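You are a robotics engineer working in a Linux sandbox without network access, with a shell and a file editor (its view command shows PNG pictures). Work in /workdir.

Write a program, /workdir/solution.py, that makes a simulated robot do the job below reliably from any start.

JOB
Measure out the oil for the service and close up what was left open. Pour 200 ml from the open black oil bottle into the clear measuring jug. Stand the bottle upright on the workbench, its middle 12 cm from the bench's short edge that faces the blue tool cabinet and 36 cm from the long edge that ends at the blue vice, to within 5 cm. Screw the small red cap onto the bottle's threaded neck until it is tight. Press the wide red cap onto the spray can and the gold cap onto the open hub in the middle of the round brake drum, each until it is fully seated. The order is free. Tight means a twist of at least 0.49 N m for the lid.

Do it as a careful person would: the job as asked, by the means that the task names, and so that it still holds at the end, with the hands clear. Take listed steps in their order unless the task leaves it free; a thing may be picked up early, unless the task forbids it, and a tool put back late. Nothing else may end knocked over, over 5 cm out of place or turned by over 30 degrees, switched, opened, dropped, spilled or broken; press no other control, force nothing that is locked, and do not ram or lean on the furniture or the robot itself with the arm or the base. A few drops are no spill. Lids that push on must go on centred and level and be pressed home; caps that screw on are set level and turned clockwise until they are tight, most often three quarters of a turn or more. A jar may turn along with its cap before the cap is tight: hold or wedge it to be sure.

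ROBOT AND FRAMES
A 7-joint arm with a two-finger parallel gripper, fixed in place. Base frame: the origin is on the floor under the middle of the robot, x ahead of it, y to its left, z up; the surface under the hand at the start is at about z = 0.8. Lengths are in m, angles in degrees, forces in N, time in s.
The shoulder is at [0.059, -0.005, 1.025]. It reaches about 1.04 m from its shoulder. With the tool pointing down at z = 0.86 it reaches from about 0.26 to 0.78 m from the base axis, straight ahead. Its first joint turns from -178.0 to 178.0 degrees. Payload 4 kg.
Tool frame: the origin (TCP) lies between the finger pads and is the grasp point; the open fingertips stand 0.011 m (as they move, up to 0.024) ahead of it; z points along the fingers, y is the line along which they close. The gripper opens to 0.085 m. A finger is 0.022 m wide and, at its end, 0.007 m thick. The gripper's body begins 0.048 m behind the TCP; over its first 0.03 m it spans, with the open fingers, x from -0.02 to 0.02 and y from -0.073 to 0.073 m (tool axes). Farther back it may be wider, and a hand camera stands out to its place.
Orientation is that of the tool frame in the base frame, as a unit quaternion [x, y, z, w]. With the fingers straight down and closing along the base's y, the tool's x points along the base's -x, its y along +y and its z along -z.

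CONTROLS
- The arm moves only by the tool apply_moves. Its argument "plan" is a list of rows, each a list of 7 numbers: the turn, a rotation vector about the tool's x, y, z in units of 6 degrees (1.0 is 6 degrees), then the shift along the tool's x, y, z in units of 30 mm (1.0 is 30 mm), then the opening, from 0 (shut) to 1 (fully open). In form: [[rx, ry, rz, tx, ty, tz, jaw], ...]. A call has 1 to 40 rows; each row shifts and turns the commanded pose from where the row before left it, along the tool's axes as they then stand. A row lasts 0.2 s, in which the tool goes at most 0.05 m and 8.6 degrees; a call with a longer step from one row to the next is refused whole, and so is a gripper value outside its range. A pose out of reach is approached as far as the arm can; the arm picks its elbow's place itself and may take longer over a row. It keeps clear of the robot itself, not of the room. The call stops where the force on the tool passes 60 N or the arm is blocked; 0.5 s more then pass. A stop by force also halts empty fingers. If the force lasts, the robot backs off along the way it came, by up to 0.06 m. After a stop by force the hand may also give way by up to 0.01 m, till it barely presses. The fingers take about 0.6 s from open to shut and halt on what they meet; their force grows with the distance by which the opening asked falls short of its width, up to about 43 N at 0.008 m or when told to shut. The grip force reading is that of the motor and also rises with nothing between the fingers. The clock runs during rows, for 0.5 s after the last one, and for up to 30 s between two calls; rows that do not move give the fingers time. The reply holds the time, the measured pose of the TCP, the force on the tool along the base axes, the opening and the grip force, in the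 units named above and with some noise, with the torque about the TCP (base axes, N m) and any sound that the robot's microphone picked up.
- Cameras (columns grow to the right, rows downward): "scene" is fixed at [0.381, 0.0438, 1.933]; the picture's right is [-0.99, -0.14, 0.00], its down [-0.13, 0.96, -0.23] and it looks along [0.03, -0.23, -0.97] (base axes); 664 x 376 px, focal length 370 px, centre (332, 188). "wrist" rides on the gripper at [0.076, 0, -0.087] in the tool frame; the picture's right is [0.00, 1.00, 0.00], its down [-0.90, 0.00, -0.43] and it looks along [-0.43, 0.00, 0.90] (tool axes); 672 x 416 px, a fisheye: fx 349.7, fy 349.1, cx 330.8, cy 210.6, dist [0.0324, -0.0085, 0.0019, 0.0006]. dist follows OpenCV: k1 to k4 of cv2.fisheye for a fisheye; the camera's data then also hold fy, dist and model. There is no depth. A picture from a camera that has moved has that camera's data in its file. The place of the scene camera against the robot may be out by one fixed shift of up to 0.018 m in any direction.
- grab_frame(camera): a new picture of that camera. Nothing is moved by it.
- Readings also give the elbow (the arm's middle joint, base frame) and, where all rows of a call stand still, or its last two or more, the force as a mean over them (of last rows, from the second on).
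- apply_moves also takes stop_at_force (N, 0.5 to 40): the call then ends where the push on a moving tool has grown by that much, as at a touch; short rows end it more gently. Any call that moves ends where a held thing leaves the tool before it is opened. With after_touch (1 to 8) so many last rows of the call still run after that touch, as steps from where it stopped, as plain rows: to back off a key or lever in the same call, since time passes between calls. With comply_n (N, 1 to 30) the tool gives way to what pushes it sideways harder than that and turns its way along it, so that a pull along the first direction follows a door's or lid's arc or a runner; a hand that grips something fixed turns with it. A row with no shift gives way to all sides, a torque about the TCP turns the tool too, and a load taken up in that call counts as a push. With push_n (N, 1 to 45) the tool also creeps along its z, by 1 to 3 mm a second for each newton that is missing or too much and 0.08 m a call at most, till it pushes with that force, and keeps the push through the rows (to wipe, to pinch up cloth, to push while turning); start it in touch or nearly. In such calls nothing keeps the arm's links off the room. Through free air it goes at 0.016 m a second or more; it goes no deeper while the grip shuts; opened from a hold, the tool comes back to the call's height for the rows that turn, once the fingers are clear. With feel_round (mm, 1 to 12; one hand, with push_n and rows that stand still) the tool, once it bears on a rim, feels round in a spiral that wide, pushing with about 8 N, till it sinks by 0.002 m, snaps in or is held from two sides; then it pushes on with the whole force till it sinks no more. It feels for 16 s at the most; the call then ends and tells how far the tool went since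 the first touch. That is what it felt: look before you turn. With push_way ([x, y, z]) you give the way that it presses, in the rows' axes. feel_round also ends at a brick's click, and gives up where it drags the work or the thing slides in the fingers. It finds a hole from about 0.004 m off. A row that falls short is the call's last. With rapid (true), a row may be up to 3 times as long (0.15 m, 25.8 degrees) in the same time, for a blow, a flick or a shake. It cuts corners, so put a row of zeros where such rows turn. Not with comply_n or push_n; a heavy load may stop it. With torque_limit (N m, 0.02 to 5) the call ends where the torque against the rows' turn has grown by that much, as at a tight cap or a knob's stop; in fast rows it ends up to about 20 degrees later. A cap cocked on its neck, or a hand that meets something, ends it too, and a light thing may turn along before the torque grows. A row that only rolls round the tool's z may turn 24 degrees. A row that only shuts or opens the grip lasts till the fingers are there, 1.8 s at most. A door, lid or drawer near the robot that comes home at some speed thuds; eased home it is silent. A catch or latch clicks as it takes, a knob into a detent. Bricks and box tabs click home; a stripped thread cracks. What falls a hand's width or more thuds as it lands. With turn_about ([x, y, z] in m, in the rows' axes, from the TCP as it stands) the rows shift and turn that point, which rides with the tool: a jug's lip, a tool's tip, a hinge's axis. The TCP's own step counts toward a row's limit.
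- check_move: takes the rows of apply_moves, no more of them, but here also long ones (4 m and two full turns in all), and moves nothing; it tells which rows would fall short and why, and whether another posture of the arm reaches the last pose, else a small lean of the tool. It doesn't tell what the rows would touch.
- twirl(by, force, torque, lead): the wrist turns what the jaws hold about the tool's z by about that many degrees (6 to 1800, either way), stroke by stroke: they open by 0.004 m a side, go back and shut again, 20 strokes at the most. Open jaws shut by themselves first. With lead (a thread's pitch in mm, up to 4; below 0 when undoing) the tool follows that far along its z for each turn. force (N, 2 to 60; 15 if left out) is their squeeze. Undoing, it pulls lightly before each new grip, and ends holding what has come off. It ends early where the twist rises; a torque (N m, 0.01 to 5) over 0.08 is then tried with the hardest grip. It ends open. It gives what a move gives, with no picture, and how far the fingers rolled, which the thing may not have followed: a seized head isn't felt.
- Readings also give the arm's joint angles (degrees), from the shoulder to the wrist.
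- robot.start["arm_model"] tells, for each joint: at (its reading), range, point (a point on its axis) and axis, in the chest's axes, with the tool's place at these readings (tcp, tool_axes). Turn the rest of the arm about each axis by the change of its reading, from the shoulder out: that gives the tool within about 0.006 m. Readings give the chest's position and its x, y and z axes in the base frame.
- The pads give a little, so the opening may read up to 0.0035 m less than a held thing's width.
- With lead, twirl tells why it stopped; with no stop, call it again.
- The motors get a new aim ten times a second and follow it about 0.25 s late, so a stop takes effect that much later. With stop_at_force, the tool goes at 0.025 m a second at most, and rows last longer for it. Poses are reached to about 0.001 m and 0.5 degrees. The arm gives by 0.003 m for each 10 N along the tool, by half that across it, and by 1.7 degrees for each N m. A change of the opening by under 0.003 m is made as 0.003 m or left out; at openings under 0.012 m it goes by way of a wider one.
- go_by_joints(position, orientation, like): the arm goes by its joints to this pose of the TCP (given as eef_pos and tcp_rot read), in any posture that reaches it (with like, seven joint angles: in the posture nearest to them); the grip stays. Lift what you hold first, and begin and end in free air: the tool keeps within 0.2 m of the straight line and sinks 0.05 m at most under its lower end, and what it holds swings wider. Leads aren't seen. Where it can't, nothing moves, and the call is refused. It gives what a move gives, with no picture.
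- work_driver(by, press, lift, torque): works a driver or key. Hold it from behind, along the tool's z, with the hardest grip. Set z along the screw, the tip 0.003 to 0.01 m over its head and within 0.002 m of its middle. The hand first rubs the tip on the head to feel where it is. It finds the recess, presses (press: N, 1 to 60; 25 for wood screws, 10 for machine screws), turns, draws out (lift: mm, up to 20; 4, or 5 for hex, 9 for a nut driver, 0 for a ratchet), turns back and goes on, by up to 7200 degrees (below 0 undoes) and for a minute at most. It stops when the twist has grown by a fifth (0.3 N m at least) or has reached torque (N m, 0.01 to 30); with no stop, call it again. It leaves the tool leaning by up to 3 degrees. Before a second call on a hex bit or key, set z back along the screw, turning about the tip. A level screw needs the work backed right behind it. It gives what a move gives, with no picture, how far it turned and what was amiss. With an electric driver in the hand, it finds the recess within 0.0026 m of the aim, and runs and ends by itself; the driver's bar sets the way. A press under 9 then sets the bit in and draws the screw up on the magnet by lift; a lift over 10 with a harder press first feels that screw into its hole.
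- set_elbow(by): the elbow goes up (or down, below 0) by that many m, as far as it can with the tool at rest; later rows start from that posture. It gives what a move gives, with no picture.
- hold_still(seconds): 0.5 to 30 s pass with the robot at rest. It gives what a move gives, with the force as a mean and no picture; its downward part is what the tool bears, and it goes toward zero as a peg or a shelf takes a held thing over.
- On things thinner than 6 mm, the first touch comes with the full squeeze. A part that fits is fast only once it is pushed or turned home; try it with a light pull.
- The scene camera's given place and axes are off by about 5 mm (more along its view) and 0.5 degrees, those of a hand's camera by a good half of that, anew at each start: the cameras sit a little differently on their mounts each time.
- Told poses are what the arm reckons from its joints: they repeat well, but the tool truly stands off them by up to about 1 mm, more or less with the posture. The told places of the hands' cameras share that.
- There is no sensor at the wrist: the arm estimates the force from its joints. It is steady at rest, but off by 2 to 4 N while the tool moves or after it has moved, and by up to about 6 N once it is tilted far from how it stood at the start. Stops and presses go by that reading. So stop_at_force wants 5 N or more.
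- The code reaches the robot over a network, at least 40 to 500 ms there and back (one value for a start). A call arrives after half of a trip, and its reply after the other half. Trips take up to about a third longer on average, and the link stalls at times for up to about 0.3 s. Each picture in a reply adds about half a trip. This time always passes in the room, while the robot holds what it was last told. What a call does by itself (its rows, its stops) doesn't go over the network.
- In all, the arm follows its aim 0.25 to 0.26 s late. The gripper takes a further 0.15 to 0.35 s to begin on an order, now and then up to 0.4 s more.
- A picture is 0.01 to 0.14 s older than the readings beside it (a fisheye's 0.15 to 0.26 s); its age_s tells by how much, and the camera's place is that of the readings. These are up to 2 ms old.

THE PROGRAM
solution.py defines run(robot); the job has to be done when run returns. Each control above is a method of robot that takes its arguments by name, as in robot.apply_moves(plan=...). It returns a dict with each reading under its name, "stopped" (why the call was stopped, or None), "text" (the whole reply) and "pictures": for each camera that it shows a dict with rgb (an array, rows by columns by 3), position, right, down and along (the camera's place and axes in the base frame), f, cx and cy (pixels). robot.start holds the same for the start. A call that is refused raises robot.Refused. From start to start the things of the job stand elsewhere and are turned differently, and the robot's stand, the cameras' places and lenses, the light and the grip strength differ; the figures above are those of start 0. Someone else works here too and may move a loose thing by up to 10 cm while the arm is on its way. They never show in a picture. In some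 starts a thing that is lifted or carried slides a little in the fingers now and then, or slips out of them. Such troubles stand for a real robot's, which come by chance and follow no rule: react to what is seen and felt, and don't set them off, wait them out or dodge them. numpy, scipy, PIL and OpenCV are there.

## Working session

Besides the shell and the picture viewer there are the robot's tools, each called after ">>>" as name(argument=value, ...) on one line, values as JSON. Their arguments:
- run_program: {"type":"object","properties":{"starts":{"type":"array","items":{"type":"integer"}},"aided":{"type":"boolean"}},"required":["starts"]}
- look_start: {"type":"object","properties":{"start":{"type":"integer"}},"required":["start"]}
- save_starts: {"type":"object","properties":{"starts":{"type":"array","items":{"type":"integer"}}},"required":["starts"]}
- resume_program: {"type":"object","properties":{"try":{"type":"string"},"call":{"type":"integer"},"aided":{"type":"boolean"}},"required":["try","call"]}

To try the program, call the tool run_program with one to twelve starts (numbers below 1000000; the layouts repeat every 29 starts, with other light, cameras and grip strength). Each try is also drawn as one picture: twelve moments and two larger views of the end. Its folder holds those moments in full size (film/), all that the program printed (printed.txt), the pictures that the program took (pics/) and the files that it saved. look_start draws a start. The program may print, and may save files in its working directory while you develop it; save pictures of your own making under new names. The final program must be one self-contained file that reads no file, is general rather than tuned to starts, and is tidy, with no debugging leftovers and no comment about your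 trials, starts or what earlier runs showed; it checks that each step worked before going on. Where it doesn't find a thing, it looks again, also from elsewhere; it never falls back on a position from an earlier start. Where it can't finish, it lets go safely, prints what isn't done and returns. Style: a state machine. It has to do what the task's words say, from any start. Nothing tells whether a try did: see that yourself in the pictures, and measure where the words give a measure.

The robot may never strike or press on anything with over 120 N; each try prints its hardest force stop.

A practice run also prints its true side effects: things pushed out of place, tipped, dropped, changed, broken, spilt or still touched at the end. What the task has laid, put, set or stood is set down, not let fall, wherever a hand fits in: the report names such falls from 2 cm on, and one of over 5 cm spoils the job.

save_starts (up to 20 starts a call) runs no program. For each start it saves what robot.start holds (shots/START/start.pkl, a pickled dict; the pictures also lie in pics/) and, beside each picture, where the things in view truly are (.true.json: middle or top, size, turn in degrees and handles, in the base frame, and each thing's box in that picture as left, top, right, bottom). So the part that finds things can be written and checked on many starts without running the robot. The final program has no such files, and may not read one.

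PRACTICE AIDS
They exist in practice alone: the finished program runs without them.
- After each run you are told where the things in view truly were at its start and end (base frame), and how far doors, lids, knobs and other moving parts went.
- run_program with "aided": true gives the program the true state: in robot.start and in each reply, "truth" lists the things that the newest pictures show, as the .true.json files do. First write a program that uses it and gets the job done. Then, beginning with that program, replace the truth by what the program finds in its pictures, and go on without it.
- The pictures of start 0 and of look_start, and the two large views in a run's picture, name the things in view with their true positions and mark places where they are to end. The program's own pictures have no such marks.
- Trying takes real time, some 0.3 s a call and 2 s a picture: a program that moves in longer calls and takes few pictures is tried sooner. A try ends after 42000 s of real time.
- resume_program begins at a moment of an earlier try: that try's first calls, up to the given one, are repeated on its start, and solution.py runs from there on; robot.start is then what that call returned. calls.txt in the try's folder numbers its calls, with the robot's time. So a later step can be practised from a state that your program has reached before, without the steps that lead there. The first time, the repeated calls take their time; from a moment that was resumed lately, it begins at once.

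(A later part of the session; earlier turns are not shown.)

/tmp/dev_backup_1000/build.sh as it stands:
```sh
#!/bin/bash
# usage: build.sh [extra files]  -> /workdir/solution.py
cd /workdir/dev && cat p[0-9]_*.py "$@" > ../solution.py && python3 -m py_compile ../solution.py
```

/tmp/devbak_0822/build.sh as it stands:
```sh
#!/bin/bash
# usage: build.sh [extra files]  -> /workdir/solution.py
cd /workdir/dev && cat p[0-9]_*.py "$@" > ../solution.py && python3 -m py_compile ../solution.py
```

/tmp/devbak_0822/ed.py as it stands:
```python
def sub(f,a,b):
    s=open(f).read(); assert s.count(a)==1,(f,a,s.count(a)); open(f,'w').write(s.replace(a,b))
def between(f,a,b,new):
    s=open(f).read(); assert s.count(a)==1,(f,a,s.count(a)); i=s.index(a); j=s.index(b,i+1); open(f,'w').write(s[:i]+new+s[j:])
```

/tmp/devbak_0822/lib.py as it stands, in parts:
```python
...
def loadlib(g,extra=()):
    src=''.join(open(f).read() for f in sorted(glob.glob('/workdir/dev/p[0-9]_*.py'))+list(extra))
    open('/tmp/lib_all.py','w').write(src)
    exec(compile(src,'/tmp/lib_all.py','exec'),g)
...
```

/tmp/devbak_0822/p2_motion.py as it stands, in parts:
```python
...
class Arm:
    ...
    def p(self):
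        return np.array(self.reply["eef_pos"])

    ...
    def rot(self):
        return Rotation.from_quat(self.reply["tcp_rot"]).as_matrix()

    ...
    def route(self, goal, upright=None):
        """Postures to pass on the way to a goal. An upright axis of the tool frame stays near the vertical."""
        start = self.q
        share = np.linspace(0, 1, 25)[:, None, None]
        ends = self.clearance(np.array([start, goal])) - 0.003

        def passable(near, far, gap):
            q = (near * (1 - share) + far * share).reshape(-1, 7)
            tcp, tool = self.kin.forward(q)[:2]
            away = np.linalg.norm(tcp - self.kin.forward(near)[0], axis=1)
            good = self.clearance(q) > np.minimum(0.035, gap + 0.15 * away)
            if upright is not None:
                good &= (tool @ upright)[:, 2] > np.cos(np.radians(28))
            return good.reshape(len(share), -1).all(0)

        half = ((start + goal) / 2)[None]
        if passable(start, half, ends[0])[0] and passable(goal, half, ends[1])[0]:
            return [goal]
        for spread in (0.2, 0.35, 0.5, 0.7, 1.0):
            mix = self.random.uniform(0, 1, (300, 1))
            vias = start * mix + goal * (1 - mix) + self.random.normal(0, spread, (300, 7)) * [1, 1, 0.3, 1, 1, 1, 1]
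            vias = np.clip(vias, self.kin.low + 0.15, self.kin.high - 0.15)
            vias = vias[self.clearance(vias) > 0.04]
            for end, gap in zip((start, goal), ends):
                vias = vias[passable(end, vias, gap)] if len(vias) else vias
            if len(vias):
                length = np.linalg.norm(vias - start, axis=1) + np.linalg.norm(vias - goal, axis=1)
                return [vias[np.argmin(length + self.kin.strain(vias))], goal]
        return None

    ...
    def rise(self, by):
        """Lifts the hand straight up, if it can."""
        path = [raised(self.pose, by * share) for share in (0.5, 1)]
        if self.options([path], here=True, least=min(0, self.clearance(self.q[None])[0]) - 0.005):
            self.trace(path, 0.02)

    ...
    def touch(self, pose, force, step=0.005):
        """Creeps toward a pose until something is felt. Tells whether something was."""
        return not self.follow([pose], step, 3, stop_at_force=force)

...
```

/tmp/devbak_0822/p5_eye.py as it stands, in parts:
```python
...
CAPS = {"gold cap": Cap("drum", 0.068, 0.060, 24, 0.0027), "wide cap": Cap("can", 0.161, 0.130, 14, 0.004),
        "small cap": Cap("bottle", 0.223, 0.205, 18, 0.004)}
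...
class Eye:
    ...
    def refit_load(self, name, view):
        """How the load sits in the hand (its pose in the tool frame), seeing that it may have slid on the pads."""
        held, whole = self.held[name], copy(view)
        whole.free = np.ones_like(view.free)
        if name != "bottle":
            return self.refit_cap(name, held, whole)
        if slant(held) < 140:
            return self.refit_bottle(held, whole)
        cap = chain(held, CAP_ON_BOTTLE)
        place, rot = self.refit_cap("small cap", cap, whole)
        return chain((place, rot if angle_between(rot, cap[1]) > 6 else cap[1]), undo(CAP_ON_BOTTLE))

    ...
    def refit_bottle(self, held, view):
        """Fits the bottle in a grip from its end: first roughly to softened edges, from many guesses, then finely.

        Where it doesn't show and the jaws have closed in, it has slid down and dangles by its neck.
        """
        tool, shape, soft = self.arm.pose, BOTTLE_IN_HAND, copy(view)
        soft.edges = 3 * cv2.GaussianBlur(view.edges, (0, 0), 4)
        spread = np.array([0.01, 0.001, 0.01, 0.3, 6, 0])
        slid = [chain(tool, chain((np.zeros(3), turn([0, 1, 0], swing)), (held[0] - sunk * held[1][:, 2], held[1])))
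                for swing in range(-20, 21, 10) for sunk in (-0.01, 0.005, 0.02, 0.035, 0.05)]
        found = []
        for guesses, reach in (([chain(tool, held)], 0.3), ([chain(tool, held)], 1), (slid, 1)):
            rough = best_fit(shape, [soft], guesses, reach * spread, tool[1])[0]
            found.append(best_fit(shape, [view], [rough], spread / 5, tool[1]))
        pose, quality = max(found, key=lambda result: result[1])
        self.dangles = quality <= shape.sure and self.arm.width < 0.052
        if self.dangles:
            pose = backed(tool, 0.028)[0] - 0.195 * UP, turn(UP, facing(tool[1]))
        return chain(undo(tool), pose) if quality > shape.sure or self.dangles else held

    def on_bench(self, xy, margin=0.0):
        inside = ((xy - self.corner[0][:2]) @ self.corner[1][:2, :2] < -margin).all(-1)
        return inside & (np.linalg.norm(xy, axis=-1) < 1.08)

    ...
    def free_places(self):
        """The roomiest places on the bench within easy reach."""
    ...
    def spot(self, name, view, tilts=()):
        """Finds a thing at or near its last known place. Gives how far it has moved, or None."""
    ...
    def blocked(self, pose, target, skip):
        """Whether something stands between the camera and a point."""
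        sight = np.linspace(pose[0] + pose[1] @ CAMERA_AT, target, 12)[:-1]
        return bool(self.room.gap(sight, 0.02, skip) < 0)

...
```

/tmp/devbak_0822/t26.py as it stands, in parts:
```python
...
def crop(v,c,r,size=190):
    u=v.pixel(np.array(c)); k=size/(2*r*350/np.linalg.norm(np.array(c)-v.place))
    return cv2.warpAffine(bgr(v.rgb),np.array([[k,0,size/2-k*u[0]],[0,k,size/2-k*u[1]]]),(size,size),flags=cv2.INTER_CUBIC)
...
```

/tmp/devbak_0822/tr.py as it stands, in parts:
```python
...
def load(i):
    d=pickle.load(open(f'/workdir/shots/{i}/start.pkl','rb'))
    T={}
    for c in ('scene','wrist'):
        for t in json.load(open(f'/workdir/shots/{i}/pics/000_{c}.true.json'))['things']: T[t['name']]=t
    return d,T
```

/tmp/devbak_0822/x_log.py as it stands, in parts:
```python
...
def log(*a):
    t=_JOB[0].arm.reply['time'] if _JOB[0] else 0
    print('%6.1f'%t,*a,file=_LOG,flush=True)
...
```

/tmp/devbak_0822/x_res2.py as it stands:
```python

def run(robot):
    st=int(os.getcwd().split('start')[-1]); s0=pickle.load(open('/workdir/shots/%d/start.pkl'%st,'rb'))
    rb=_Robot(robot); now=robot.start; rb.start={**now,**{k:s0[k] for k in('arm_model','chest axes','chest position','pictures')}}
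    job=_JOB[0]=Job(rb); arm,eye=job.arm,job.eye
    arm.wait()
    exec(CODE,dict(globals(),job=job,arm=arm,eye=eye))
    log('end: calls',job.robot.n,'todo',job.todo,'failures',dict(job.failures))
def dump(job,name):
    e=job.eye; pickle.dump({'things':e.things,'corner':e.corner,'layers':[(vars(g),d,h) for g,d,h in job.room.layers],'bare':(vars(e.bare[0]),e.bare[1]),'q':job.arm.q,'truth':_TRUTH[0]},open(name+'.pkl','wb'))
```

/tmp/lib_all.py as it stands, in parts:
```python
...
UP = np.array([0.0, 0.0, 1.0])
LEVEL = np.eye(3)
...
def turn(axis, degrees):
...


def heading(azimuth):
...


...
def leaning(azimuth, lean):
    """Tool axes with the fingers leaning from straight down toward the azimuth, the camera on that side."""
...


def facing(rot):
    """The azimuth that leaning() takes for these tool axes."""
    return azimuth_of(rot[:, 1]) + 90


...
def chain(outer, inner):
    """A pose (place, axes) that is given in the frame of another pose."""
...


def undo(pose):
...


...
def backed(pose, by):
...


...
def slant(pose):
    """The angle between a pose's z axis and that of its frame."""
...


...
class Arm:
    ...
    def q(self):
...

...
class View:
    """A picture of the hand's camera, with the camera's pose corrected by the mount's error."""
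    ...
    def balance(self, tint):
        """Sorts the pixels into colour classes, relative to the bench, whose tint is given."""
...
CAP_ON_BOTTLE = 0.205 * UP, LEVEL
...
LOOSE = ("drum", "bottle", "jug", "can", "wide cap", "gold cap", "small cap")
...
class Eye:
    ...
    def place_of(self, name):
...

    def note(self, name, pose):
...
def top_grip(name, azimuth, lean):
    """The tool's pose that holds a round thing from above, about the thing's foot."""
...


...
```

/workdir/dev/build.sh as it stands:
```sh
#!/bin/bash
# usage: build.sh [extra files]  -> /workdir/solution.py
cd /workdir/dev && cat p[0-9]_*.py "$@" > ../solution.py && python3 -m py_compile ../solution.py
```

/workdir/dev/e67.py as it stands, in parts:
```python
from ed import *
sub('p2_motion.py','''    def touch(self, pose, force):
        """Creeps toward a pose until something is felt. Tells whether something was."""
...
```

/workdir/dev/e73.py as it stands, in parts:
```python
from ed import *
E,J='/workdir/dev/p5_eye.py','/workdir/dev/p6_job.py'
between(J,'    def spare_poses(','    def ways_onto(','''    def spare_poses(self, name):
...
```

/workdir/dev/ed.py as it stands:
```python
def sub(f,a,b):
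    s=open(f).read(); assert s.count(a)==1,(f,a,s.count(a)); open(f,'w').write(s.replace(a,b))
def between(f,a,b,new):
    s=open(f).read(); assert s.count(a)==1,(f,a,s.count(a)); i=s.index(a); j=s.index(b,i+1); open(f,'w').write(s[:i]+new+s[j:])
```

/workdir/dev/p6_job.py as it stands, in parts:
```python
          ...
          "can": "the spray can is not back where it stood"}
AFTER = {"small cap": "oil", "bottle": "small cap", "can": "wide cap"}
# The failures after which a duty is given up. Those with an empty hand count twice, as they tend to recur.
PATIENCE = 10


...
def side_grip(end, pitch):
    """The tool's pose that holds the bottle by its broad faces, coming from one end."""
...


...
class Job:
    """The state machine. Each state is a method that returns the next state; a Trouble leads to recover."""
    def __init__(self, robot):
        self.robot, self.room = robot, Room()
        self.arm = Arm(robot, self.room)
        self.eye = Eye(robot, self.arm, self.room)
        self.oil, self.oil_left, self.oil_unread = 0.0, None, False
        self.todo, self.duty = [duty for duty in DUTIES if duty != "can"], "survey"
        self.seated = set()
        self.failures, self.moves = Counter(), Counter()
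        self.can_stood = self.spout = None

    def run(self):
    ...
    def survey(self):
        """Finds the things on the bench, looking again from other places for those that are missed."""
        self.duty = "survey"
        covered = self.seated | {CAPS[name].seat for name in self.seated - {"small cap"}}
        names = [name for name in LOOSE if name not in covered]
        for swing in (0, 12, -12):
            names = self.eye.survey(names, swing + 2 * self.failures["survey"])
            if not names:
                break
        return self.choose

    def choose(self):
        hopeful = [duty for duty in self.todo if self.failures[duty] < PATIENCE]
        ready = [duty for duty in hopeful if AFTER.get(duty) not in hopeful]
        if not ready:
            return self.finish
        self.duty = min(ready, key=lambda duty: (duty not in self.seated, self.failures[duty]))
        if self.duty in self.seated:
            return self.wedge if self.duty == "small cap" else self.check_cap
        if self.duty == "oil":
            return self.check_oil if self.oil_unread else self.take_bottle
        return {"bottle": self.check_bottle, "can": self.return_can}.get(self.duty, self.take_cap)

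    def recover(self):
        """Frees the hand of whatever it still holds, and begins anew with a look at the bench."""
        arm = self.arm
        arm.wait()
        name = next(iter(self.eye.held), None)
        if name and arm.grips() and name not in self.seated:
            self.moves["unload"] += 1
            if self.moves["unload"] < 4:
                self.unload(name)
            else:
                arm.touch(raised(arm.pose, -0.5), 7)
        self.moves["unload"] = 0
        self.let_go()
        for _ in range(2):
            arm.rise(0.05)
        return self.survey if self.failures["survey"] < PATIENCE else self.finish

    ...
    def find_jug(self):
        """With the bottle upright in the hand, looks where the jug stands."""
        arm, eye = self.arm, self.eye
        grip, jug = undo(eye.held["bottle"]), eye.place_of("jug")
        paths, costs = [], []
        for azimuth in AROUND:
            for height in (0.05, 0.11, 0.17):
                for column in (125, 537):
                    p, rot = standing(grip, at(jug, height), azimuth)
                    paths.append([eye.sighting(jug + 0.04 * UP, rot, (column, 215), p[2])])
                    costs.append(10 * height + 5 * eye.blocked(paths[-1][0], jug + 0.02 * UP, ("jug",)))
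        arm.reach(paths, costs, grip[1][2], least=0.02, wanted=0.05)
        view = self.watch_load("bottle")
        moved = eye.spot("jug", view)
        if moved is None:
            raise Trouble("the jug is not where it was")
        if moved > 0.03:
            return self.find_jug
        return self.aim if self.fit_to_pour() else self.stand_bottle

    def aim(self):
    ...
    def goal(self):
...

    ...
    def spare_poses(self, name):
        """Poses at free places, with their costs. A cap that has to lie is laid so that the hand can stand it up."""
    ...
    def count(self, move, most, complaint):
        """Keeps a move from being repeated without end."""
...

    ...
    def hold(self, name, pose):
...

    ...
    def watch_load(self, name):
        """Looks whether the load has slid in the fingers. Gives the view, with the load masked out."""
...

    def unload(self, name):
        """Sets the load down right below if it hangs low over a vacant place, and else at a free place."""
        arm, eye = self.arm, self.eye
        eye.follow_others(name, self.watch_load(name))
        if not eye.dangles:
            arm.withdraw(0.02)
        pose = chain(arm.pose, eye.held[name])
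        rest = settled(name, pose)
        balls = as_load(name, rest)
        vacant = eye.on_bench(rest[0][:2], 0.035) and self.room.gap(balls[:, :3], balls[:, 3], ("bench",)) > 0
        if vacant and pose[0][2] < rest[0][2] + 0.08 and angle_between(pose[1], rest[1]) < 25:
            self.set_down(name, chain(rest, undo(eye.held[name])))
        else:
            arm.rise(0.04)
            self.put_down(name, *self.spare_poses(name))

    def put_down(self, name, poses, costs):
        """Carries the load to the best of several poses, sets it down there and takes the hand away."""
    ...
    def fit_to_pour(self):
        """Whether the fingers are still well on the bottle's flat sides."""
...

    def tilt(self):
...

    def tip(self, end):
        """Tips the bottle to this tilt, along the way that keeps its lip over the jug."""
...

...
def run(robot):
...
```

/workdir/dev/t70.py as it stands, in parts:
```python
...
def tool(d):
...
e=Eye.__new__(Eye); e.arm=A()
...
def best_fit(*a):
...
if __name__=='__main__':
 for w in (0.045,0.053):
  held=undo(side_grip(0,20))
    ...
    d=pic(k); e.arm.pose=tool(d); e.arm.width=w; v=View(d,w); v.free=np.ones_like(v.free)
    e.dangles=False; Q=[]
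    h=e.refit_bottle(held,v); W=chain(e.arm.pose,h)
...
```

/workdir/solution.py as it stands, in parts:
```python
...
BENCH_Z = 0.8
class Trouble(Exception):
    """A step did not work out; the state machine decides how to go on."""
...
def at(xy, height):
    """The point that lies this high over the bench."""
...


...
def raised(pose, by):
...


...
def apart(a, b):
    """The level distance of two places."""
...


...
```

```bash
cd /workdir/dev; mkdir -p bak7; cp p[0-9]_*.py bak7/; python3 - <<'E'
from ed import *
f='p5_eye.py'
sub(f,'''        slid = [chain(tool, chain((np.zeros(3), turn([0, 1, 0], swing)), (held[0] - sunk * held[1][:, 2], held[1])))
                for swing in range(-20, 21, 10) for sunk in (-0.01, 0.005, 0.02, 0.035, 0.05)]
        found = []
        for guesses, reach in (([chain(tool, held)], 0.3), ([chain(tool, held)], 1), (slid, 1)):
            rough = best_fit(shape, [soft], guesses, reach * spread, tool[1])[0]
            found.append(best_fit(shape, [view], [rough], spread / 5, tool[1]))
        pose, quality = max(found, key=lambda result: result[1])
''','''
        def slid(pose, swings, depths):
            return [chain(tool, chain((np.zeros(3), turn([0, 1, 0], swing)), backed(pose, depth)))
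                    for swing in swings for depth in depths]

        def best(guesses, reach):
            rough = best_fit(shape, [soft], guesses, reach * spread, tool[1])[0]
            return best_fit(shape, [view], [rough], spread / 5, tool[1])

        found = [best([chain(tool, held)], reach) for reach in (0.3, 1)]
        found.append(best(slid(held, range(-20, 21, 10), (-0.01, 0.005, 0.02, 0.035, 0.05)), 1))
        if max(quality for _, quality in found) < shape.sure + 0.1:
            plumb = chain(undo(tool), (tool[0] + 0.026 * heading(facing(tool[1])), turn(UP, facing(tool[1]))))
            found += [best(slid(plumb, [swing], np.arange(0.125, 0.2, 0.015)), 1) for swing in range(-50, 51, 10)]
        pose, quality = max(found, key=lambda result: result[1])
''')
E
sed -i 's/for w in (0.045,0.053):/for w in (0.049,0.053):/; s/Q\[1::2\]/Q[1::2],"%.1fs"%(time.time()-t0)/; s/e.dangles=False; Q=\[\]/e.dangles=False; Q=[]; t0=time.time()/' t70.py; OMP_NUM_THREADS=1 python3 t70.py
```

```text
0.049 127 new False tool in bottle [-0.015 -0.003  0.19 ] slant 30 foot [0.286 0.075 0.816] [0.18, 0.23, 0.44, 0.51, 0.5, 0.49, 0.41, 0.33, 0.35, 0.56, 0.59, 0.56, 0.5, 0.45] 2.1s tcp [ 0.258 -0.03   0.973]
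0.049 136 new False tool in bottle [-0.033 -0.003  0.191] slant 7 foot [ 0.26  -0.019  0.96 ] [0.28, 0.33, 0.83] 0.6s tcp [ 0.258 -0.031  1.153]
0.049 142 new False tool in bottle [-0.033 -0.003  0.19 ] slant 6 foot [ 0.26  -0.019  0.979] [0.83, 0.83, 0.83] 0.5s tcp [ 0.258 -0.031  1.172]
0.049 148 new False tool in bottle [-0.033 -0.003  0.19 ] slant 6 foot [ 0.26  -0.018  0.999] [0.84, 0.84, 0.83] 0.5s tcp [ 0.258 -0.03   1.192]
0.053 127 new False tool in bottle [-0.015 -0.003  0.19 ] slant 30 foot [0.286 0.075 0.816] [0.18, 0.23, 0.44, 0.51, 0.5, 0.49, 0.41, 0.33, 0.35, 0.56, 0.59, 0.56, 0.5, 0.45] 2.1s tcp [ 0.258 -0.03   0.973]
0.053 136 new False tool in bottle [-0.033 -0.003  0.191] slant 7 foot [ 0.26  -0.019  0.96 ] [0.28, 0.33, 0.83] 0.6s tcp [ 0.258 -0.031  1.153]
0.053 142 new False tool in bottle [-0.033 -0.003  0.19 ] slant 6 foot [ 0.26  -0.019  0.979] [0.83, 0.83, 0.83] 0.5s tcp [ 0.258 -0.031  1.172]
0.053 148 new False tool in bottle [-0.033 -0.003  0.19 ] slant 6 foot [ 0.26  -0.018  0.999] [0.84, 0.84, 0.83] 0.5s tcp [ 0.258 -0.03   1.192]
```

>>> save_starts(starts=[917])

```text
shots/917: start.pkl, pics/000_scene.true.json, pics/000_wrist.true.json
```

```bash
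cd /workdir/dev; python3 - <<'E'
from ed import *
f='p5_eye.py'
sub(f,'''        if max(quality for _, quality in found) < shape.sure + 0.1:
            plumb = chain(undo(tool), (tool[0] + 0.026 * heading(facing(tool[1])), turn(UP, facing(tool[1]))))
            found += [best(slid(plumb, [swing], np.arange(0.125, 0.2, 0.015)), 1) for swing in range(-50, 51, 10)]
''','''        if max(quality for _, quality in found) < shape.sure + 0.1:
            square = undo((-0.026 * heading(0), leaning(0, 70)))
            found += [best(slid(square, [swing], np.arange(0.125, 0.2, 0.015)), 1) for swing in range(-50, 51, 10)]
''')
E
cat > t73.py <<'E'
from t70 import *
import t70
rows=[]
for f in sorted(glob.glob('/workdir/runs/0[3-6]*/v*.pkl')):
    d=pickle.load(open(f,'rb'))
    if d['who']!='watch_load' or 'bottle' not in d['held'] or slant(d['held']['bottle'])>=140: continue
    e.arm.pose=d['p'],d['R']; e.arm.width=d['w']; v=View(d['pic'],d['w'],d['mount']); v.balance(d['tint']); v.free=np.ones_like(v.free)
    t70.Q=Q=[]; e.dangles=False; held=d['held']['bottle']
    h=e.refit_bottle(held,v); q=Q[1::2]; W=chain(e.arm.pose,h); T=(d['truth'] or {}).get('bottle')
    rows.append(max(q[:3]))
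    if len(q)>3 or d['w']<0.053: print(f[14:],'w',d['w'],'dangles',e.dangles,undo(h)[0].round(3),'slant %.0f'%slant(W),T and (T['tilt'],(1e3*(np.array(T['centre'])-W[0]-0.1115*W[1][:,2])).round()),max(q[:3]),max(q[3:],default=0),flush=True)
print(len(rows),np.percentile(rows,[0,5,25,50,75]))
E
OMP_NUM_THREADS=1 timeout 560 python3 t73.py 2>&1 | tail -50
```

```text
035_start8/v23.pkl w 0.0552 dangles False [-0.033  0.001  0.129] slant 54 (54, array([-2.,  0., -0.])) 0.64 0.68
036_start21/v30.pkl w 0.056 dangles False [ 0.029 -0.001  0.125] slant 1 (0, array([-1.,  1., -0.])) 0.64 0.62
036_start21/v31.pkl w 0.056 dangles False [ 0.029 -0.001  0.125] slant 0 (1, array([-1.,  1., -1.])) 0.61 0.59
036_start21/v32.pkl w 0.056 dangles False [ 0.029 -0.001  0.125] slant 55 (56, array([-1.,  2.,  1.])) 0.6 0.55
036_start21/v39.pkl w 0.056 dangles False [-0.028  0.001  0.125] slant 56 (56, array([-0.,  0., -0.])) 0.63 0.64
038_start18/v41.pkl w 0.0504 dangles False [-0.028  0.     0.178] slant 1 (1, array([-2.,  0.,  2.])) 0.89 0
038_start18/v42.pkl w 0.0481 dangles False [-0.03   0.001  0.184] slant 2 (3, array([-0.,  2.,  3.])) 0.92 0
038_start27/v22.pkl w 0.0556 dangles False [ 0.027 -0.     0.125] slant 0 (0, array([ 0., -0., -0.])) 0.64 0.64
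038_start27/v32.pkl w 0.0556 dangles False [ 0.027 -0.     0.126] slant 1 (0, array([-1., -0., -1.])) 0.63 0.63
038_start27/v33.pkl w 0.0556 dangles False [-0.027  0.     0.126] slant 0 (1, array([ 0., -0., -0.])) 0.63 0.64
038_start27/v34.pkl w 0.0556 dangles False [-0.027 -0.     0.125] slant 55 (55, array([-0.,  0., -1.])) 0.55 0.6
038_start27/v42.pkl w 0.0556 dangles False [ 0.027 -0.     0.124] slant 0 (0, array([ 0., -0., -1.])) 0.65 0.63
038_start27/v43.pkl w 0.0556 dangles False [ 0.027 -0.     0.125] slant 0 (0, array([ 0., -0., -1.])) 0.63 0.63
038_start27/v44.pkl w 0.0556 dangles False [0.029 0.    0.125] slant 55 (55, array([-1.,  2., -1.])) 0.57 0.45
039_start21/v09.pkl w 0.036 dangles True [0.025 0.    0.182] slant 0 (9, array([ -9.,  14., -16.])) 0.31 0.49
039_start21/v10.pkl w 0.036 dangles True [0.025 0.    0.182] slant 0 (9, array([ -9.,  15., -16.])) 0.26 0.52
040_start21/v01.pkl w 0.0493 dangles True [ 0.025 -0.     0.182] slant 0 (3, array([-1., -4.,  5.])) 0.41 0.49
040_start21/v02.pkl w 0.0365 dangles True [ 0.025 -0.     0.182] slant 0 (2, array([ -3.,  -0., -15.])) 0.41 0.54
041_start300/v21.pkl w 0.0559 dangles False [-0.026  0.001  0.119] slant 55 None 0.63 0.63
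041_start300/v31.pkl w 0.0556 dangles False [-0.027 -0.     0.128] slant 54 None 0.64 0.69
041_start310/v83.pkl w 0.0554 dangles False [-0.027 -0.     0.126] slant 21 None 0.47 0.48
041_start310/v84.pkl w 0.0554 dangles False [-0.027  0.     0.12 ] slant 8 None 0.63 0.62
041_start310/v85.pkl w 0.0554 dangles False [-0.027  0.     0.119] slant 1 None 0.64 0.62
041_start310/v95.pkl w 0.0554 dangles False [-0.029  0.     0.126] slant 0 None 0.64 0.64
275 [0.26 0.63 0.74 0.81 0.86]
```

```bash
cd /workdir/dev; python3 - <<'E'
from ed import *
f='p5_eye.py'
sub(f,'''        if max(quality for _, quality in found) < shape.sure + 0.1:
            square = undo((-0.026 * heading(0), leaning(0, 70)))
            found += [best(slid(square, [swing], np.arange(0.125, 0.2, 0.015)), 1) for swing in range(-50, 51, 10)]
''','''        if 0.04 < self.arm.width < 0.0545:
            end = facing(held[1].T)
            square = undo((-0.026 * heading(end), leaning(end, 70)))
            found += [best(slid(square, [swing], np.arange(0.125, 0.2, 0.015)), 1) for swing in range(-50, 51, 10)]
''')
sub(f,'''        Where it doesn't show and the jaws have closed in, it has slid down and dangles by its neck.
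''','''        Jaws that have closed in are on its shoulder, where it can swing far; if it doesn't show, on its neck.
''')
f='p2_motion.py'
sub(f,'''        """Postures to pass on the way to a goal. An upright axis of the tool frame stays near the vertical."""
''','''        """Postures to pass on the way to a goal. An upright axis of the tool frame is not tipped on that way."""
''')
sub(f,'''                good &= (tool @ upright)[:, 2] > np.cos(np.radians(28))
''','''                good &= (tool @ upright)[:, 2] > min(np.cos(np.radians(28)), self.rot[2] @ upright - 0.03)
''')
f='p6_job.py'
sub(f,'''AFTER = {"small cap": "oil", "bottle": "small cap", "can": "wide cap"}
''','''AFTER = {"small cap": "oil", "bottle": "small cap", "can": "wide cap"}
NEEDS = {"oil": ("bottle", "jug"), "bottle": ("bottle",), "can": ("can",),
         **{name: (name, cap.seat) for name, cap in CAPS.items()}}
''')
sub(f,'''        self.failures, self.moves = Counter(), Counter()
''','''        self.failures, self.moves, self.missed = Counter(), Counter(), Counter()
''')
sub(f,'''            if not names:
                break
        return self.choose
''','''            if not names:
                break
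        self.missed = Counter({name: self.missed[name] + 1 for name in names if name not in self.eye.things})
        return self.choose
''')
sub(f,'''        hopeful = [duty for duty in self.todo if self.failures[duty] < PATIENCE]
''','''        hopeful = [duty for duty in self.todo
                   if self.failures[duty] < PATIENCE and all(self.missed[name] < 3 for name in NEEDS[duty])]
''')
sub(f,'''            else:
                arm.touch(raised(arm.pose, -0.5), 7)
''','''            else:
                if not self.eye.on_bench(arm.p[:2], 0.06):
                    place = min(self.eye.free_places(), key=lambda free: apart(free, arm.p))
                    arm.touch((at(place, arm.p[2] - BENCH_Z), arm.rot), 10)
                arm.touch(raised(arm.pose, -0.5), 7)
''')
sub(f,'''                    costs.append(10 * height + 5 * eye.blocked(paths[-1][0], jug + 0.02 * UP, ("jug",)))
''','''                    costs.append(10 * height + 5 * eye.blocked(paths[-1][0], jug + 0.02 * UP, ("jug",))
                                 + 2 * (not eye.on_bench(paths[-1][0][0][:2], 0.06)))
''')
sub(f,'''        view = self.watch_load("bottle")
        moved = eye.spot("jug", view)
        if moved is None:
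            raise Trouble("the jug is not where it was")
        if moved > 0.03:
            return self.find_jug
        return self.aim if self.fit_to_pour() else self.stand_bottle
''','''        view = self.watch_load("bottle")
        if not self.fit_to_pour():
            raise Trouble("the bottle has slid in the fingers")
        moved = eye.spot("jug", view)
        if moved is None:
            raise Trouble("the jug is not where it was")
        return self.find_jug if moved > 0.03 else self.aim
''')
sub(f,'''            arm.rise(0.04)
            self.put_down(name, *self.spare_poses(name))
''','''            arm.rise(0.06)
            self.watch_load(name)
            self.put_down(name, *self.spare_poses(name))
''')
E
sed -n '/def aim/,/def pour/p;/def unload/,/def lower_onto/p' p6_job.py; ./build.sh; awk 'length>120' ../solution.py
```

```text
    def aim(self):
        """Brings the lip over the jug, short of the tilt at which oil runs, and looks whether all is still in place."""
        arm, eye = self.arm, self.eye
        grip = undo(eye.held["bottle"])
        paths, costs, choices = ways_to_pour(eye.place_of("jug"), grip)
        self.spout = choices[arm.reach(paths, costs, grip[1][2], wanted=0.02)]
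        self.watch_load("bottle")
        if self.fit_to_pour():
            self.tip(DRY_TILT)
            moved = eye.spot("jug", self.watch_load("bottle"))
            if self.fit_to_pour() and (moved or 0) < 0.012:
                return self.pour
            self.tip(0)
        self.count("aim", 6, "the bottle does not come to hang right over the jug")
        return self.find_jug

    def pour(self):
    def unload(self, name):
        """Sets the load down right below if it hangs low over a vacant place, and else at a free place."""
        arm, eye = self.arm, self.eye
        eye.follow_others(name, self.watch_load(name))
        if not eye.dangles:
            arm.withdraw(0.02)
        pose = chain(arm.pose, eye.held[name])
        rest = settled(name, pose)
        balls = as_load(name, rest)
        vacant = eye.on_bench(rest[0][:2], 0.035) and self.room.gap(balls[:, :3], balls[:, 3], ("bench",)) > 0
        if vacant and pose[0][2] < rest[0][2] + 0.08 and angle_between(pose[1], rest[1]) < 25:
            self.set_down(name, chain(rest, undo(eye.held[name])))
        else:
            arm.rise(0.06)
            self.watch_load(name)
            self.put_down(name, *self.spare_poses(name))

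    def put_down(self, name, poses, costs):
        """Carries the load to the best of several poses, sets it down there and takes the hand away."""
        arm, eye = self.arm, self.eye
        for _ in range(3):
            before = eye.held[name]
            index = arm.reach(ways_down(poses, undo(before)), costs, None if name in CAPS else before[1][:, 2],
                              skip=("bench",), laden=range(3))
            if name in CAPS:
                break
            if not eye.follow_others(name, self.watch_load(name)) and angle_between(before[1], eye.held[name][1]) < 3:
                break
        path = ways_down([poses[index]], undo(eye.held[name]))[0]
        if 1 < slant(poses[index]) < 89:
            arm.trace([path[2]], 0.02)
            arm.wait()
            eye.note(name, resting(name, poses[index][0], 0, 0))
            self.let_go()
        else:
            self.set_down(name, path[2])
        arm.trace([backed(arm.pose, 0.02), path[-1]], 0.02)

    def set_down(self, name, down):
        """Lowers the load until the bench bears it, and lets go."""
        arm, doubt = self.arm, 0.045 if self.eye.dangles else 0.015
        arm.trace([raised(down, min(arm.p[2] - down[0][2], 0.05))], 0.02)
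        if not arm.touch(raised(down, -doubt), 7) or arm.p[2] > down[0][2] + doubt:
            raise Trouble("the %s does not come to stand" % name)
        self.eye.note(name, settled(name, chain(arm.pose, self.eye.held[name])))
        self.let_go()

    def lower_onto_seat(self, home):
```

```bash
cd /workdir/dev; python3 - <<'E'
from ed import *
f='p6_job.py'
sub(f,'''        self.count("aim", 6, "the bottle does not come to hang right over the jug")
        return self.find_jug
''','''        self.count("aim", 6, "the bottle does not come to hang right over the jug")
        return self.find_jug if self.fit_to_pour() else self.stand_bottle
''')
E
cat > x_c.py <<'E'
CODE='''
import json
from PIL import Image
def pic(k):
    d=json.load(open('/workdir/runs/065_start917/pics/%s_wrist.json'%k)); d['rgb']=np.array(Image.open('/workdir/runs/065_start917/pics/%s_wrist.png'%k).convert('RGB')); return d
def replay(keys,names):
    keys=list(keys)
    def snap():
        v=View(pic(keys.pop(0)),0.085,eye.mount)
        if eye.tint is not None: v.balance(eye.tint)
        return v
    eye.snap=snap; arm.reach=lambda *a,**k:0
    eye.survey(names); del eye.snap, arm.reach
replay(['004','008','011','015','019','022'],list(LOOSE))
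replay(['044','048','051','055','059','062'],list(LOOSE))
eye.note('wide cap',(at(eye.place_of('can'),0.13),LEVEL)); job.seated.add('wide cap'); job.todo=['oil']
eye.handled|={'wide cap','gold cap','bottle'}
job.duty='oil'; arm.jaw=0.0
job.hold('bottle',undo(side_grip(0,20)))
log('width',arm.width,arm.reply['grasp_force'],arm.p,np.degrees(arm.q).round())
job.watch_load('bottle'); log('fit',job.fit_to_pour(),job.tilt(),undo(eye.held['bottle'])[0],eye.dangles)
def pour(self): self.tip(0); self.oil=200.; self.todo.remove('oil'); return self.choose
Job.aim=lambda self:None
first=[job.recover]
_s=job.survey
job.survey=job.recover
def again():
    del job.survey
    return job.recover()
again.__name__='recover'
job.survey=again
job.run()
'''
E
ls ../runs/065_start917/pics | grep -E '^0[0-6].*wrist.png' | tr '\n' ' '; grep grab ../runs/065_start917/calls.txt | head -16 | tr '\n' ';'; ./build.sh x_log.py x_res2.py x_c.py
```

```text
000_wrist.png 004_wrist.png 008_wrist.png 011_wrist.png 015_wrist.png 019_wrist.png 022_wrist.png 026_wrist.png 030_wrist.png 044_wrist.png 048_wrist.png 051_wrist.png 055_wrist.png 059_wrist.png 062_wrist.png 066_wrist.png 3 10.2 s grab_frame;6 14.4 s grab_frame;9 18.1 s grab_frame;12 21.7 s grab_frame;15 25.8 s grab_frame;18 29.8 s grab_frame;21 46.6 s grab_frame;24 52.7 s grab_frame;35 70.3 s grab_frame;38 75.0 s grab_frame;41 78.9 s grab_frame;44 82.6 s grab_frame;47 86.6 s grab_frame;50 90.2 s grab_frame;53 102.2 s grab_frame;56 108.5 s grab_frame;
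```

>>> resume_program(try="runs/065_start917", call=101, aided=true)

```text
start 917: the program ran to its end; ended at 342 s after 64 calls; force stops 0; side effects: brake drum/cap tipped; motor oil is still touched; picture: runs/067_start917/film.png
truly, at the start (base frame, m): motor oil bottle middle [0.303, 0.14, 0.911], turned 86.0 degrees; measuring jug middle [0.515, 0.092, 0.872], turned 83.0 degrees; workbench top top [0.6, 0.08, 0.8], turned 180.0 degrees; penetrating oil can middle [0.79, 0.079, 0.881], turned 30.0 degrees; brake drum middle [0.749, -0.262, 0.834], turned -111.0 degrees; vice jaw middle [0.289, -0.35, 0.87], slid to -0.0 (shut 0.0, open 0.08); spark plug middle [0.54, -0.13, 0.843], turned -166.0 degrees; lid middle [0.48, -0.24, 0.811], turned 180.0 degrees; mower cylinder head middle [0.54, -0.13, 0.818], turned -166.0 degrees; vice screw bar middle [0.215, -0.35, 0.846], turned to -0.0 degrees (shut 0.0, open 200.0)
truly, at the end (base frame, m): motor oil bottle middle [0.351, -0.046, 0.962], turned 105.0 degrees; measuring jug middle [0.515, 0.092, 0.872], turned 83.0 degrees; workbench top top [0.6, 0.08, 0.8], turned 180.0 degrees; penetrating oil can middle [0.79, 0.079, 0.881], turned 30.0 degrees; brake drum middle [0.749, -0.262, 0.834], turned -111.0 degrees; spark plug middle [0.54, -0.13, 0.843], turned -166.0 degrees; mower cylinder head middle [0.54, -0.13, 0.818], turned -166.0 degrees; lid middle [0.48, -0.24, 0.811], turned 180.0 degrees; vice jaw middle [0.289, -0.35, 0.87], slid to -0.0 (shut 0.0, open 0.08); vice screw bar middle [0.215, -0.35, 0.846], turned to -0.0 degrees (shut 0.0, open 200.0); grease cap middle [0.501, -0.407, 0.815], turned 68.0 degrees; wheel nut middle [0.729, -0.217, 0.856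], turned -111.0 degrees; wheel nut middle [0.703, -0.282, 0.856], turned -111.0 degrees
truly, parts that move: vice jaw slides from 0 (shut) to 80 (open) mm: -0 at the start, -0 to -0 on the way, -0 at the end; vice screw bar turns from 0 (shut) to 200 (open) degrees: -0 at the start, -0 to -0 on the way, -0 at the end; first side latch turns from 0 (shut) to 80 (open) degrees: 55 at the start, 55 to 55 on the way, 55 at the end
Not done: the oil is not measured out
```

```bash
cd /workdir; cut -c1-220 runs/067_start917/log.txt; cat runs/067_start917/printed.txt
```

```text
 205.2   v00 survey {'drum': [0.745, -0.263], 'bottle': [0.303, 0.138], 'jug': [0.511, 0.077], 'can': [0.787, 0.077], 'wide cap': [0.778, -0.092], 'gold cap': [0.577, -0.36], 'small cap': [0.477, -0.241]} missed []
 205.2   v00 survey {'drum': [0.746, -0.263], 'bottle': [0.302, 0.138], 'jug': [0.51, 0.076], 'can': [0.787, 0.077], 'wide cap': [0.778, -0.092], 'gold cap': [0.498, -0.41], 'small cap': [0.477, -0.241]} missed []
 205.2 width 0.0504 30.0 [ 0.2575 -0.032   0.9752] [-68.  33.   1. 127. 146. -86. -11.]
 224.6   v01 refit bottle [-32.8   1.7  33.2] 30.8 w 0.0504 err [-0.5  1.2  2.5] tilt 31 model 30.8
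 224.6 fit False 30.807718341543453 [-0.01096375  0.00082755  0.18288935] False
 224.6 #3 recover oil (real 233)
 228.9   v02 refit bottle [0. 0. 0.] 0.0 w 0.0504 err [-0.5  1.2  2.5] tilt 31 model 30.8
 234.4   v03 refit bottle [0. 0. 0.] 0.0 w 0.0483 err [ -7.8 -26.1 -14.7] tilt 5 model 31.0
 234.4 #11 put_down oil (real 286)
 240.1   v04 refit bottle [0. 0. 0.] 0.0 w 0.0481 err [-7.7 -3.  -6.2] tilt 10 model 0.1
 242.1    #16 apply_moves {'stop_at_force': 7} [0.3735, -0.167, 0.994] F [-3.2, 0.4, -5.5] w 0.0481 stopped in row 10: the force on the tool changed by as much as was asked; the commanded pose now lies on the row's line,
 245.9      set_down ['bottle'] ->  w 0.0853 0.0 z 0.994 lean 39
 252.0 #21 survey oil (real 310)
 290.5   v10 survey {'drum': [0.746, -0.263], 'bottle': [0.36, -0.175], 'jug': [0.51, 0.077], 'gold cap': [0.499, -0.411], 'small cap': [0.477, -0.241]} missed []
 290.5 #46 choose survey (real 363)
 290.5 #46 take_bottle oil (real 363)
 303.3   v11 spot bottle moved 0.8 q [0.87 0.87 0.87 0.34 0.87] tilt 0 err [-3.  -0.3] true tilt 0
 324.0   v12 spot bottle moved 2.6 q [1.18 1.18 1.18 1.18 0.15] tilt 0 err [-0.7 -1.6] true tilt 0
 337.7      take ['bottle', 0.02] -> 6 w 0.0556 31.2 z 0.975 lean 53
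 337.7 #61 find_jug oil (real 420)
 341.8   v13 refit bottle [-1.   1.1  2.1] 0.8 w 0.0556 err [-1.4 -0.1  2.5] tilt 0 model 0.6
 341.8   v13 spot jug moved 3.5 q [0.41 0.39 0.2  0.18 0.18] tilt 0 err [ 0.1 -2.3] true tilt 0
 341.8 end: calls 64 todo ['oil'] failures {}
Not done: the oil is not measured out
```

```bash
cd /workdir/dev; python3 - <<'E'
from ed import *
sub('p5_eye.py','''        if slant(held) < 140:
            return self.refit_bottle(held, whole)
''','''        if undo(held)[0][2] < CAP_ON_BOTTLE[0][2]:
            return self.refit_bottle(held, whole)
''')
sub('x_c.py','''    return job.recover()
''','''    job.recover()
''')
E
python3 - <<'E'
from lib import *
loadlib(globals())
print([top_grip('bottle',0,l)[0].round(3) for l in (0,20,35)], raised(top_grip("small cap",0,0),0.197)[0])
E
./build.sh x_log.py x_res2.py x_c.py
```

```text
[array([0.   , 0.   , 0.223]), array([0.   , 0.   , 0.225]), array([-0.005,  0.   ,  0.225])] [0.        0.        0.2228641]
```

>>> resume_program(try="runs/065_start917", call=101, aided=true)

```text
start 917: the program ran to its end; ended at 260 s after 21 calls; force stops 0; side effects: brake drum/cap tipped; picture: runs/068_start917/film.png
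truly, at the start (base frame, m): motor oil bottle middle [0.303, 0.14, 0.911], turned 86.0 degrees; measuring jug middle [0.515, 0.092, 0.872], turned 83.0 degrees; workbench top top [0.6, 0.08, 0.8], turned 180.0 degrees; penetrating oil can middle [0.79, 0.079, 0.881], turned 30.0 degrees; brake drum middle [0.749, -0.262, 0.834], turned -111.0 degrees; vice jaw middle [0.289, -0.35, 0.87], slid to -0.0 (shut 0.0, open 0.08); spark plug middle [0.54, -0.13, 0.843], turned -166.0 degrees; lid middle [0.48, -0.24, 0.811], turned 180.0 degrees; mower cylinder head middle [0.54, -0.13, 0.818], turned -166.0 degrees; vice screw bar middle [0.215, -0.35, 0.846], turned to -0.0 degrees (shut 0.0, open 200.0)
truly, at the end (base frame, m): motor oil bottle middle [0.376, -0.17, 0.911], turned 39.0 degrees; measuring jug middle [0.515, 0.092, 0.872], turned 83.0 degrees; workbench top top [0.6, 0.08, 0.8], turned 180.0 degrees; penetrating oil can middle [0.79, 0.079, 0.881], turned 30.0 degrees; brake drum middle [0.749, -0.262, 0.834], turned -111.0 degrees; vice jaw middle [0.289, -0.35, 0.87], slid to -0.0 (shut 0.0, open 0.08)
truly, parts that move: vice jaw slides from 0 (shut) to 80 (open) mm: -0 at the start, -0 to -0 on the way, -0 at the end; vice screw bar turns from 0 (shut) to 200 (open) degrees: -0 at the start, -0 to -0 on the way, -0 at the end
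Not done: the oil is not measured out
```

```bash
cd /workdir; cut -c1-220 $(ls -d runs/*_start917 | tail -1)/log.txt
```

```text
 205.2   v00 survey {'drum': [0.745, -0.263], 'bottle': [0.303, 0.138], 'jug': [0.511, 0.077], 'can': [0.787, 0.077], 'wide cap': [0.778, -0.092], 'gold cap': [0.577, -0.36], 'small cap': [0.477, -0.241]} missed []
 205.2   v00 survey {'drum': [0.746, -0.263], 'bottle': [0.302, 0.138], 'jug': [0.51, 0.076], 'can': [0.787, 0.077], 'wide cap': [0.778, -0.092], 'gold cap': [0.498, -0.41], 'small cap': [0.477, -0.241]} missed []
 205.2 width 0.0504 30.0 [ 0.2575 -0.032   0.9752] [-68.  33.   1. 127. 146. -86. -11.]
 226.3   v01 refit bottle [-32.7   1.8  33. ] 30.8 w 0.0504 err [-0.6  1.4  2.4] tilt 31 model 30.8
 226.3 fit False 30.80368312010875 [-0.01089558  0.00077999  0.18268942] False
 226.3 #3 recover oil (real 54)
 231.0   v02 refit bottle [-0.1 -0.2  0.5] 0.6 w 0.0504 err [-0.5  0.9  2.6] tilt 31 model 30.9
 238.3   v03 refit bottle [-25.4  -0.2 -17.5] 34.3 w 0.0483 err [-1.9 -1.1  2.9] tilt 5 model 3.7
 238.3 #11 put_down oil (real 116)
 244.6   v04 refit bottle [-0.7 -0.1 -0.2] 1.0 w 0.0483 err [-2.9 -0.3  3.8] tilt 3 model 1.0
 248.5    #16 apply_moves {'stop_at_force': 7} [0.3613, -0.1773, 0.9828] F [-3.7, -0.8, -3.1] w 0.0483 stopped in row 13: the force on the tool changed by as much as was asked; the commanded pose now lies on the row's li
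 253.2      set_down ['bottle'] ->  w 0.0848 0.1 z 0.9829 lean 74
 259.5 end: calls 21 todo ['oil'] failures {}
```

```bash
cd /workdir/dev; ./build.sh; awk 'length>120' ../solution.py | wc -l; cp ../solution.py solution_069.py; cat > ends.py <<'E'
import sys,glob
from PIL import Image, ImageDraw
runs=[r for a in sys.argv[1:] for r in sorted(glob.glob('/workdir/runs/%s*'%a))]
W=Image.new('RGB',(1280,370*len(runs)))
for i,r in enumerate(runs):
    im=Image.open(r+'/film.png').convert('RGB'); c=im.crop((0,615,1280,985)); ImageDraw.Draw(c).text((5,5),r[-12:],fill='white'); W.paste(c,(0,370*i))
W.save('/workdir/dev/v.png')
E
python3 ends.py 065_start908 065_start912 065_start914 065_start916 065_start920
```

```text
0
```

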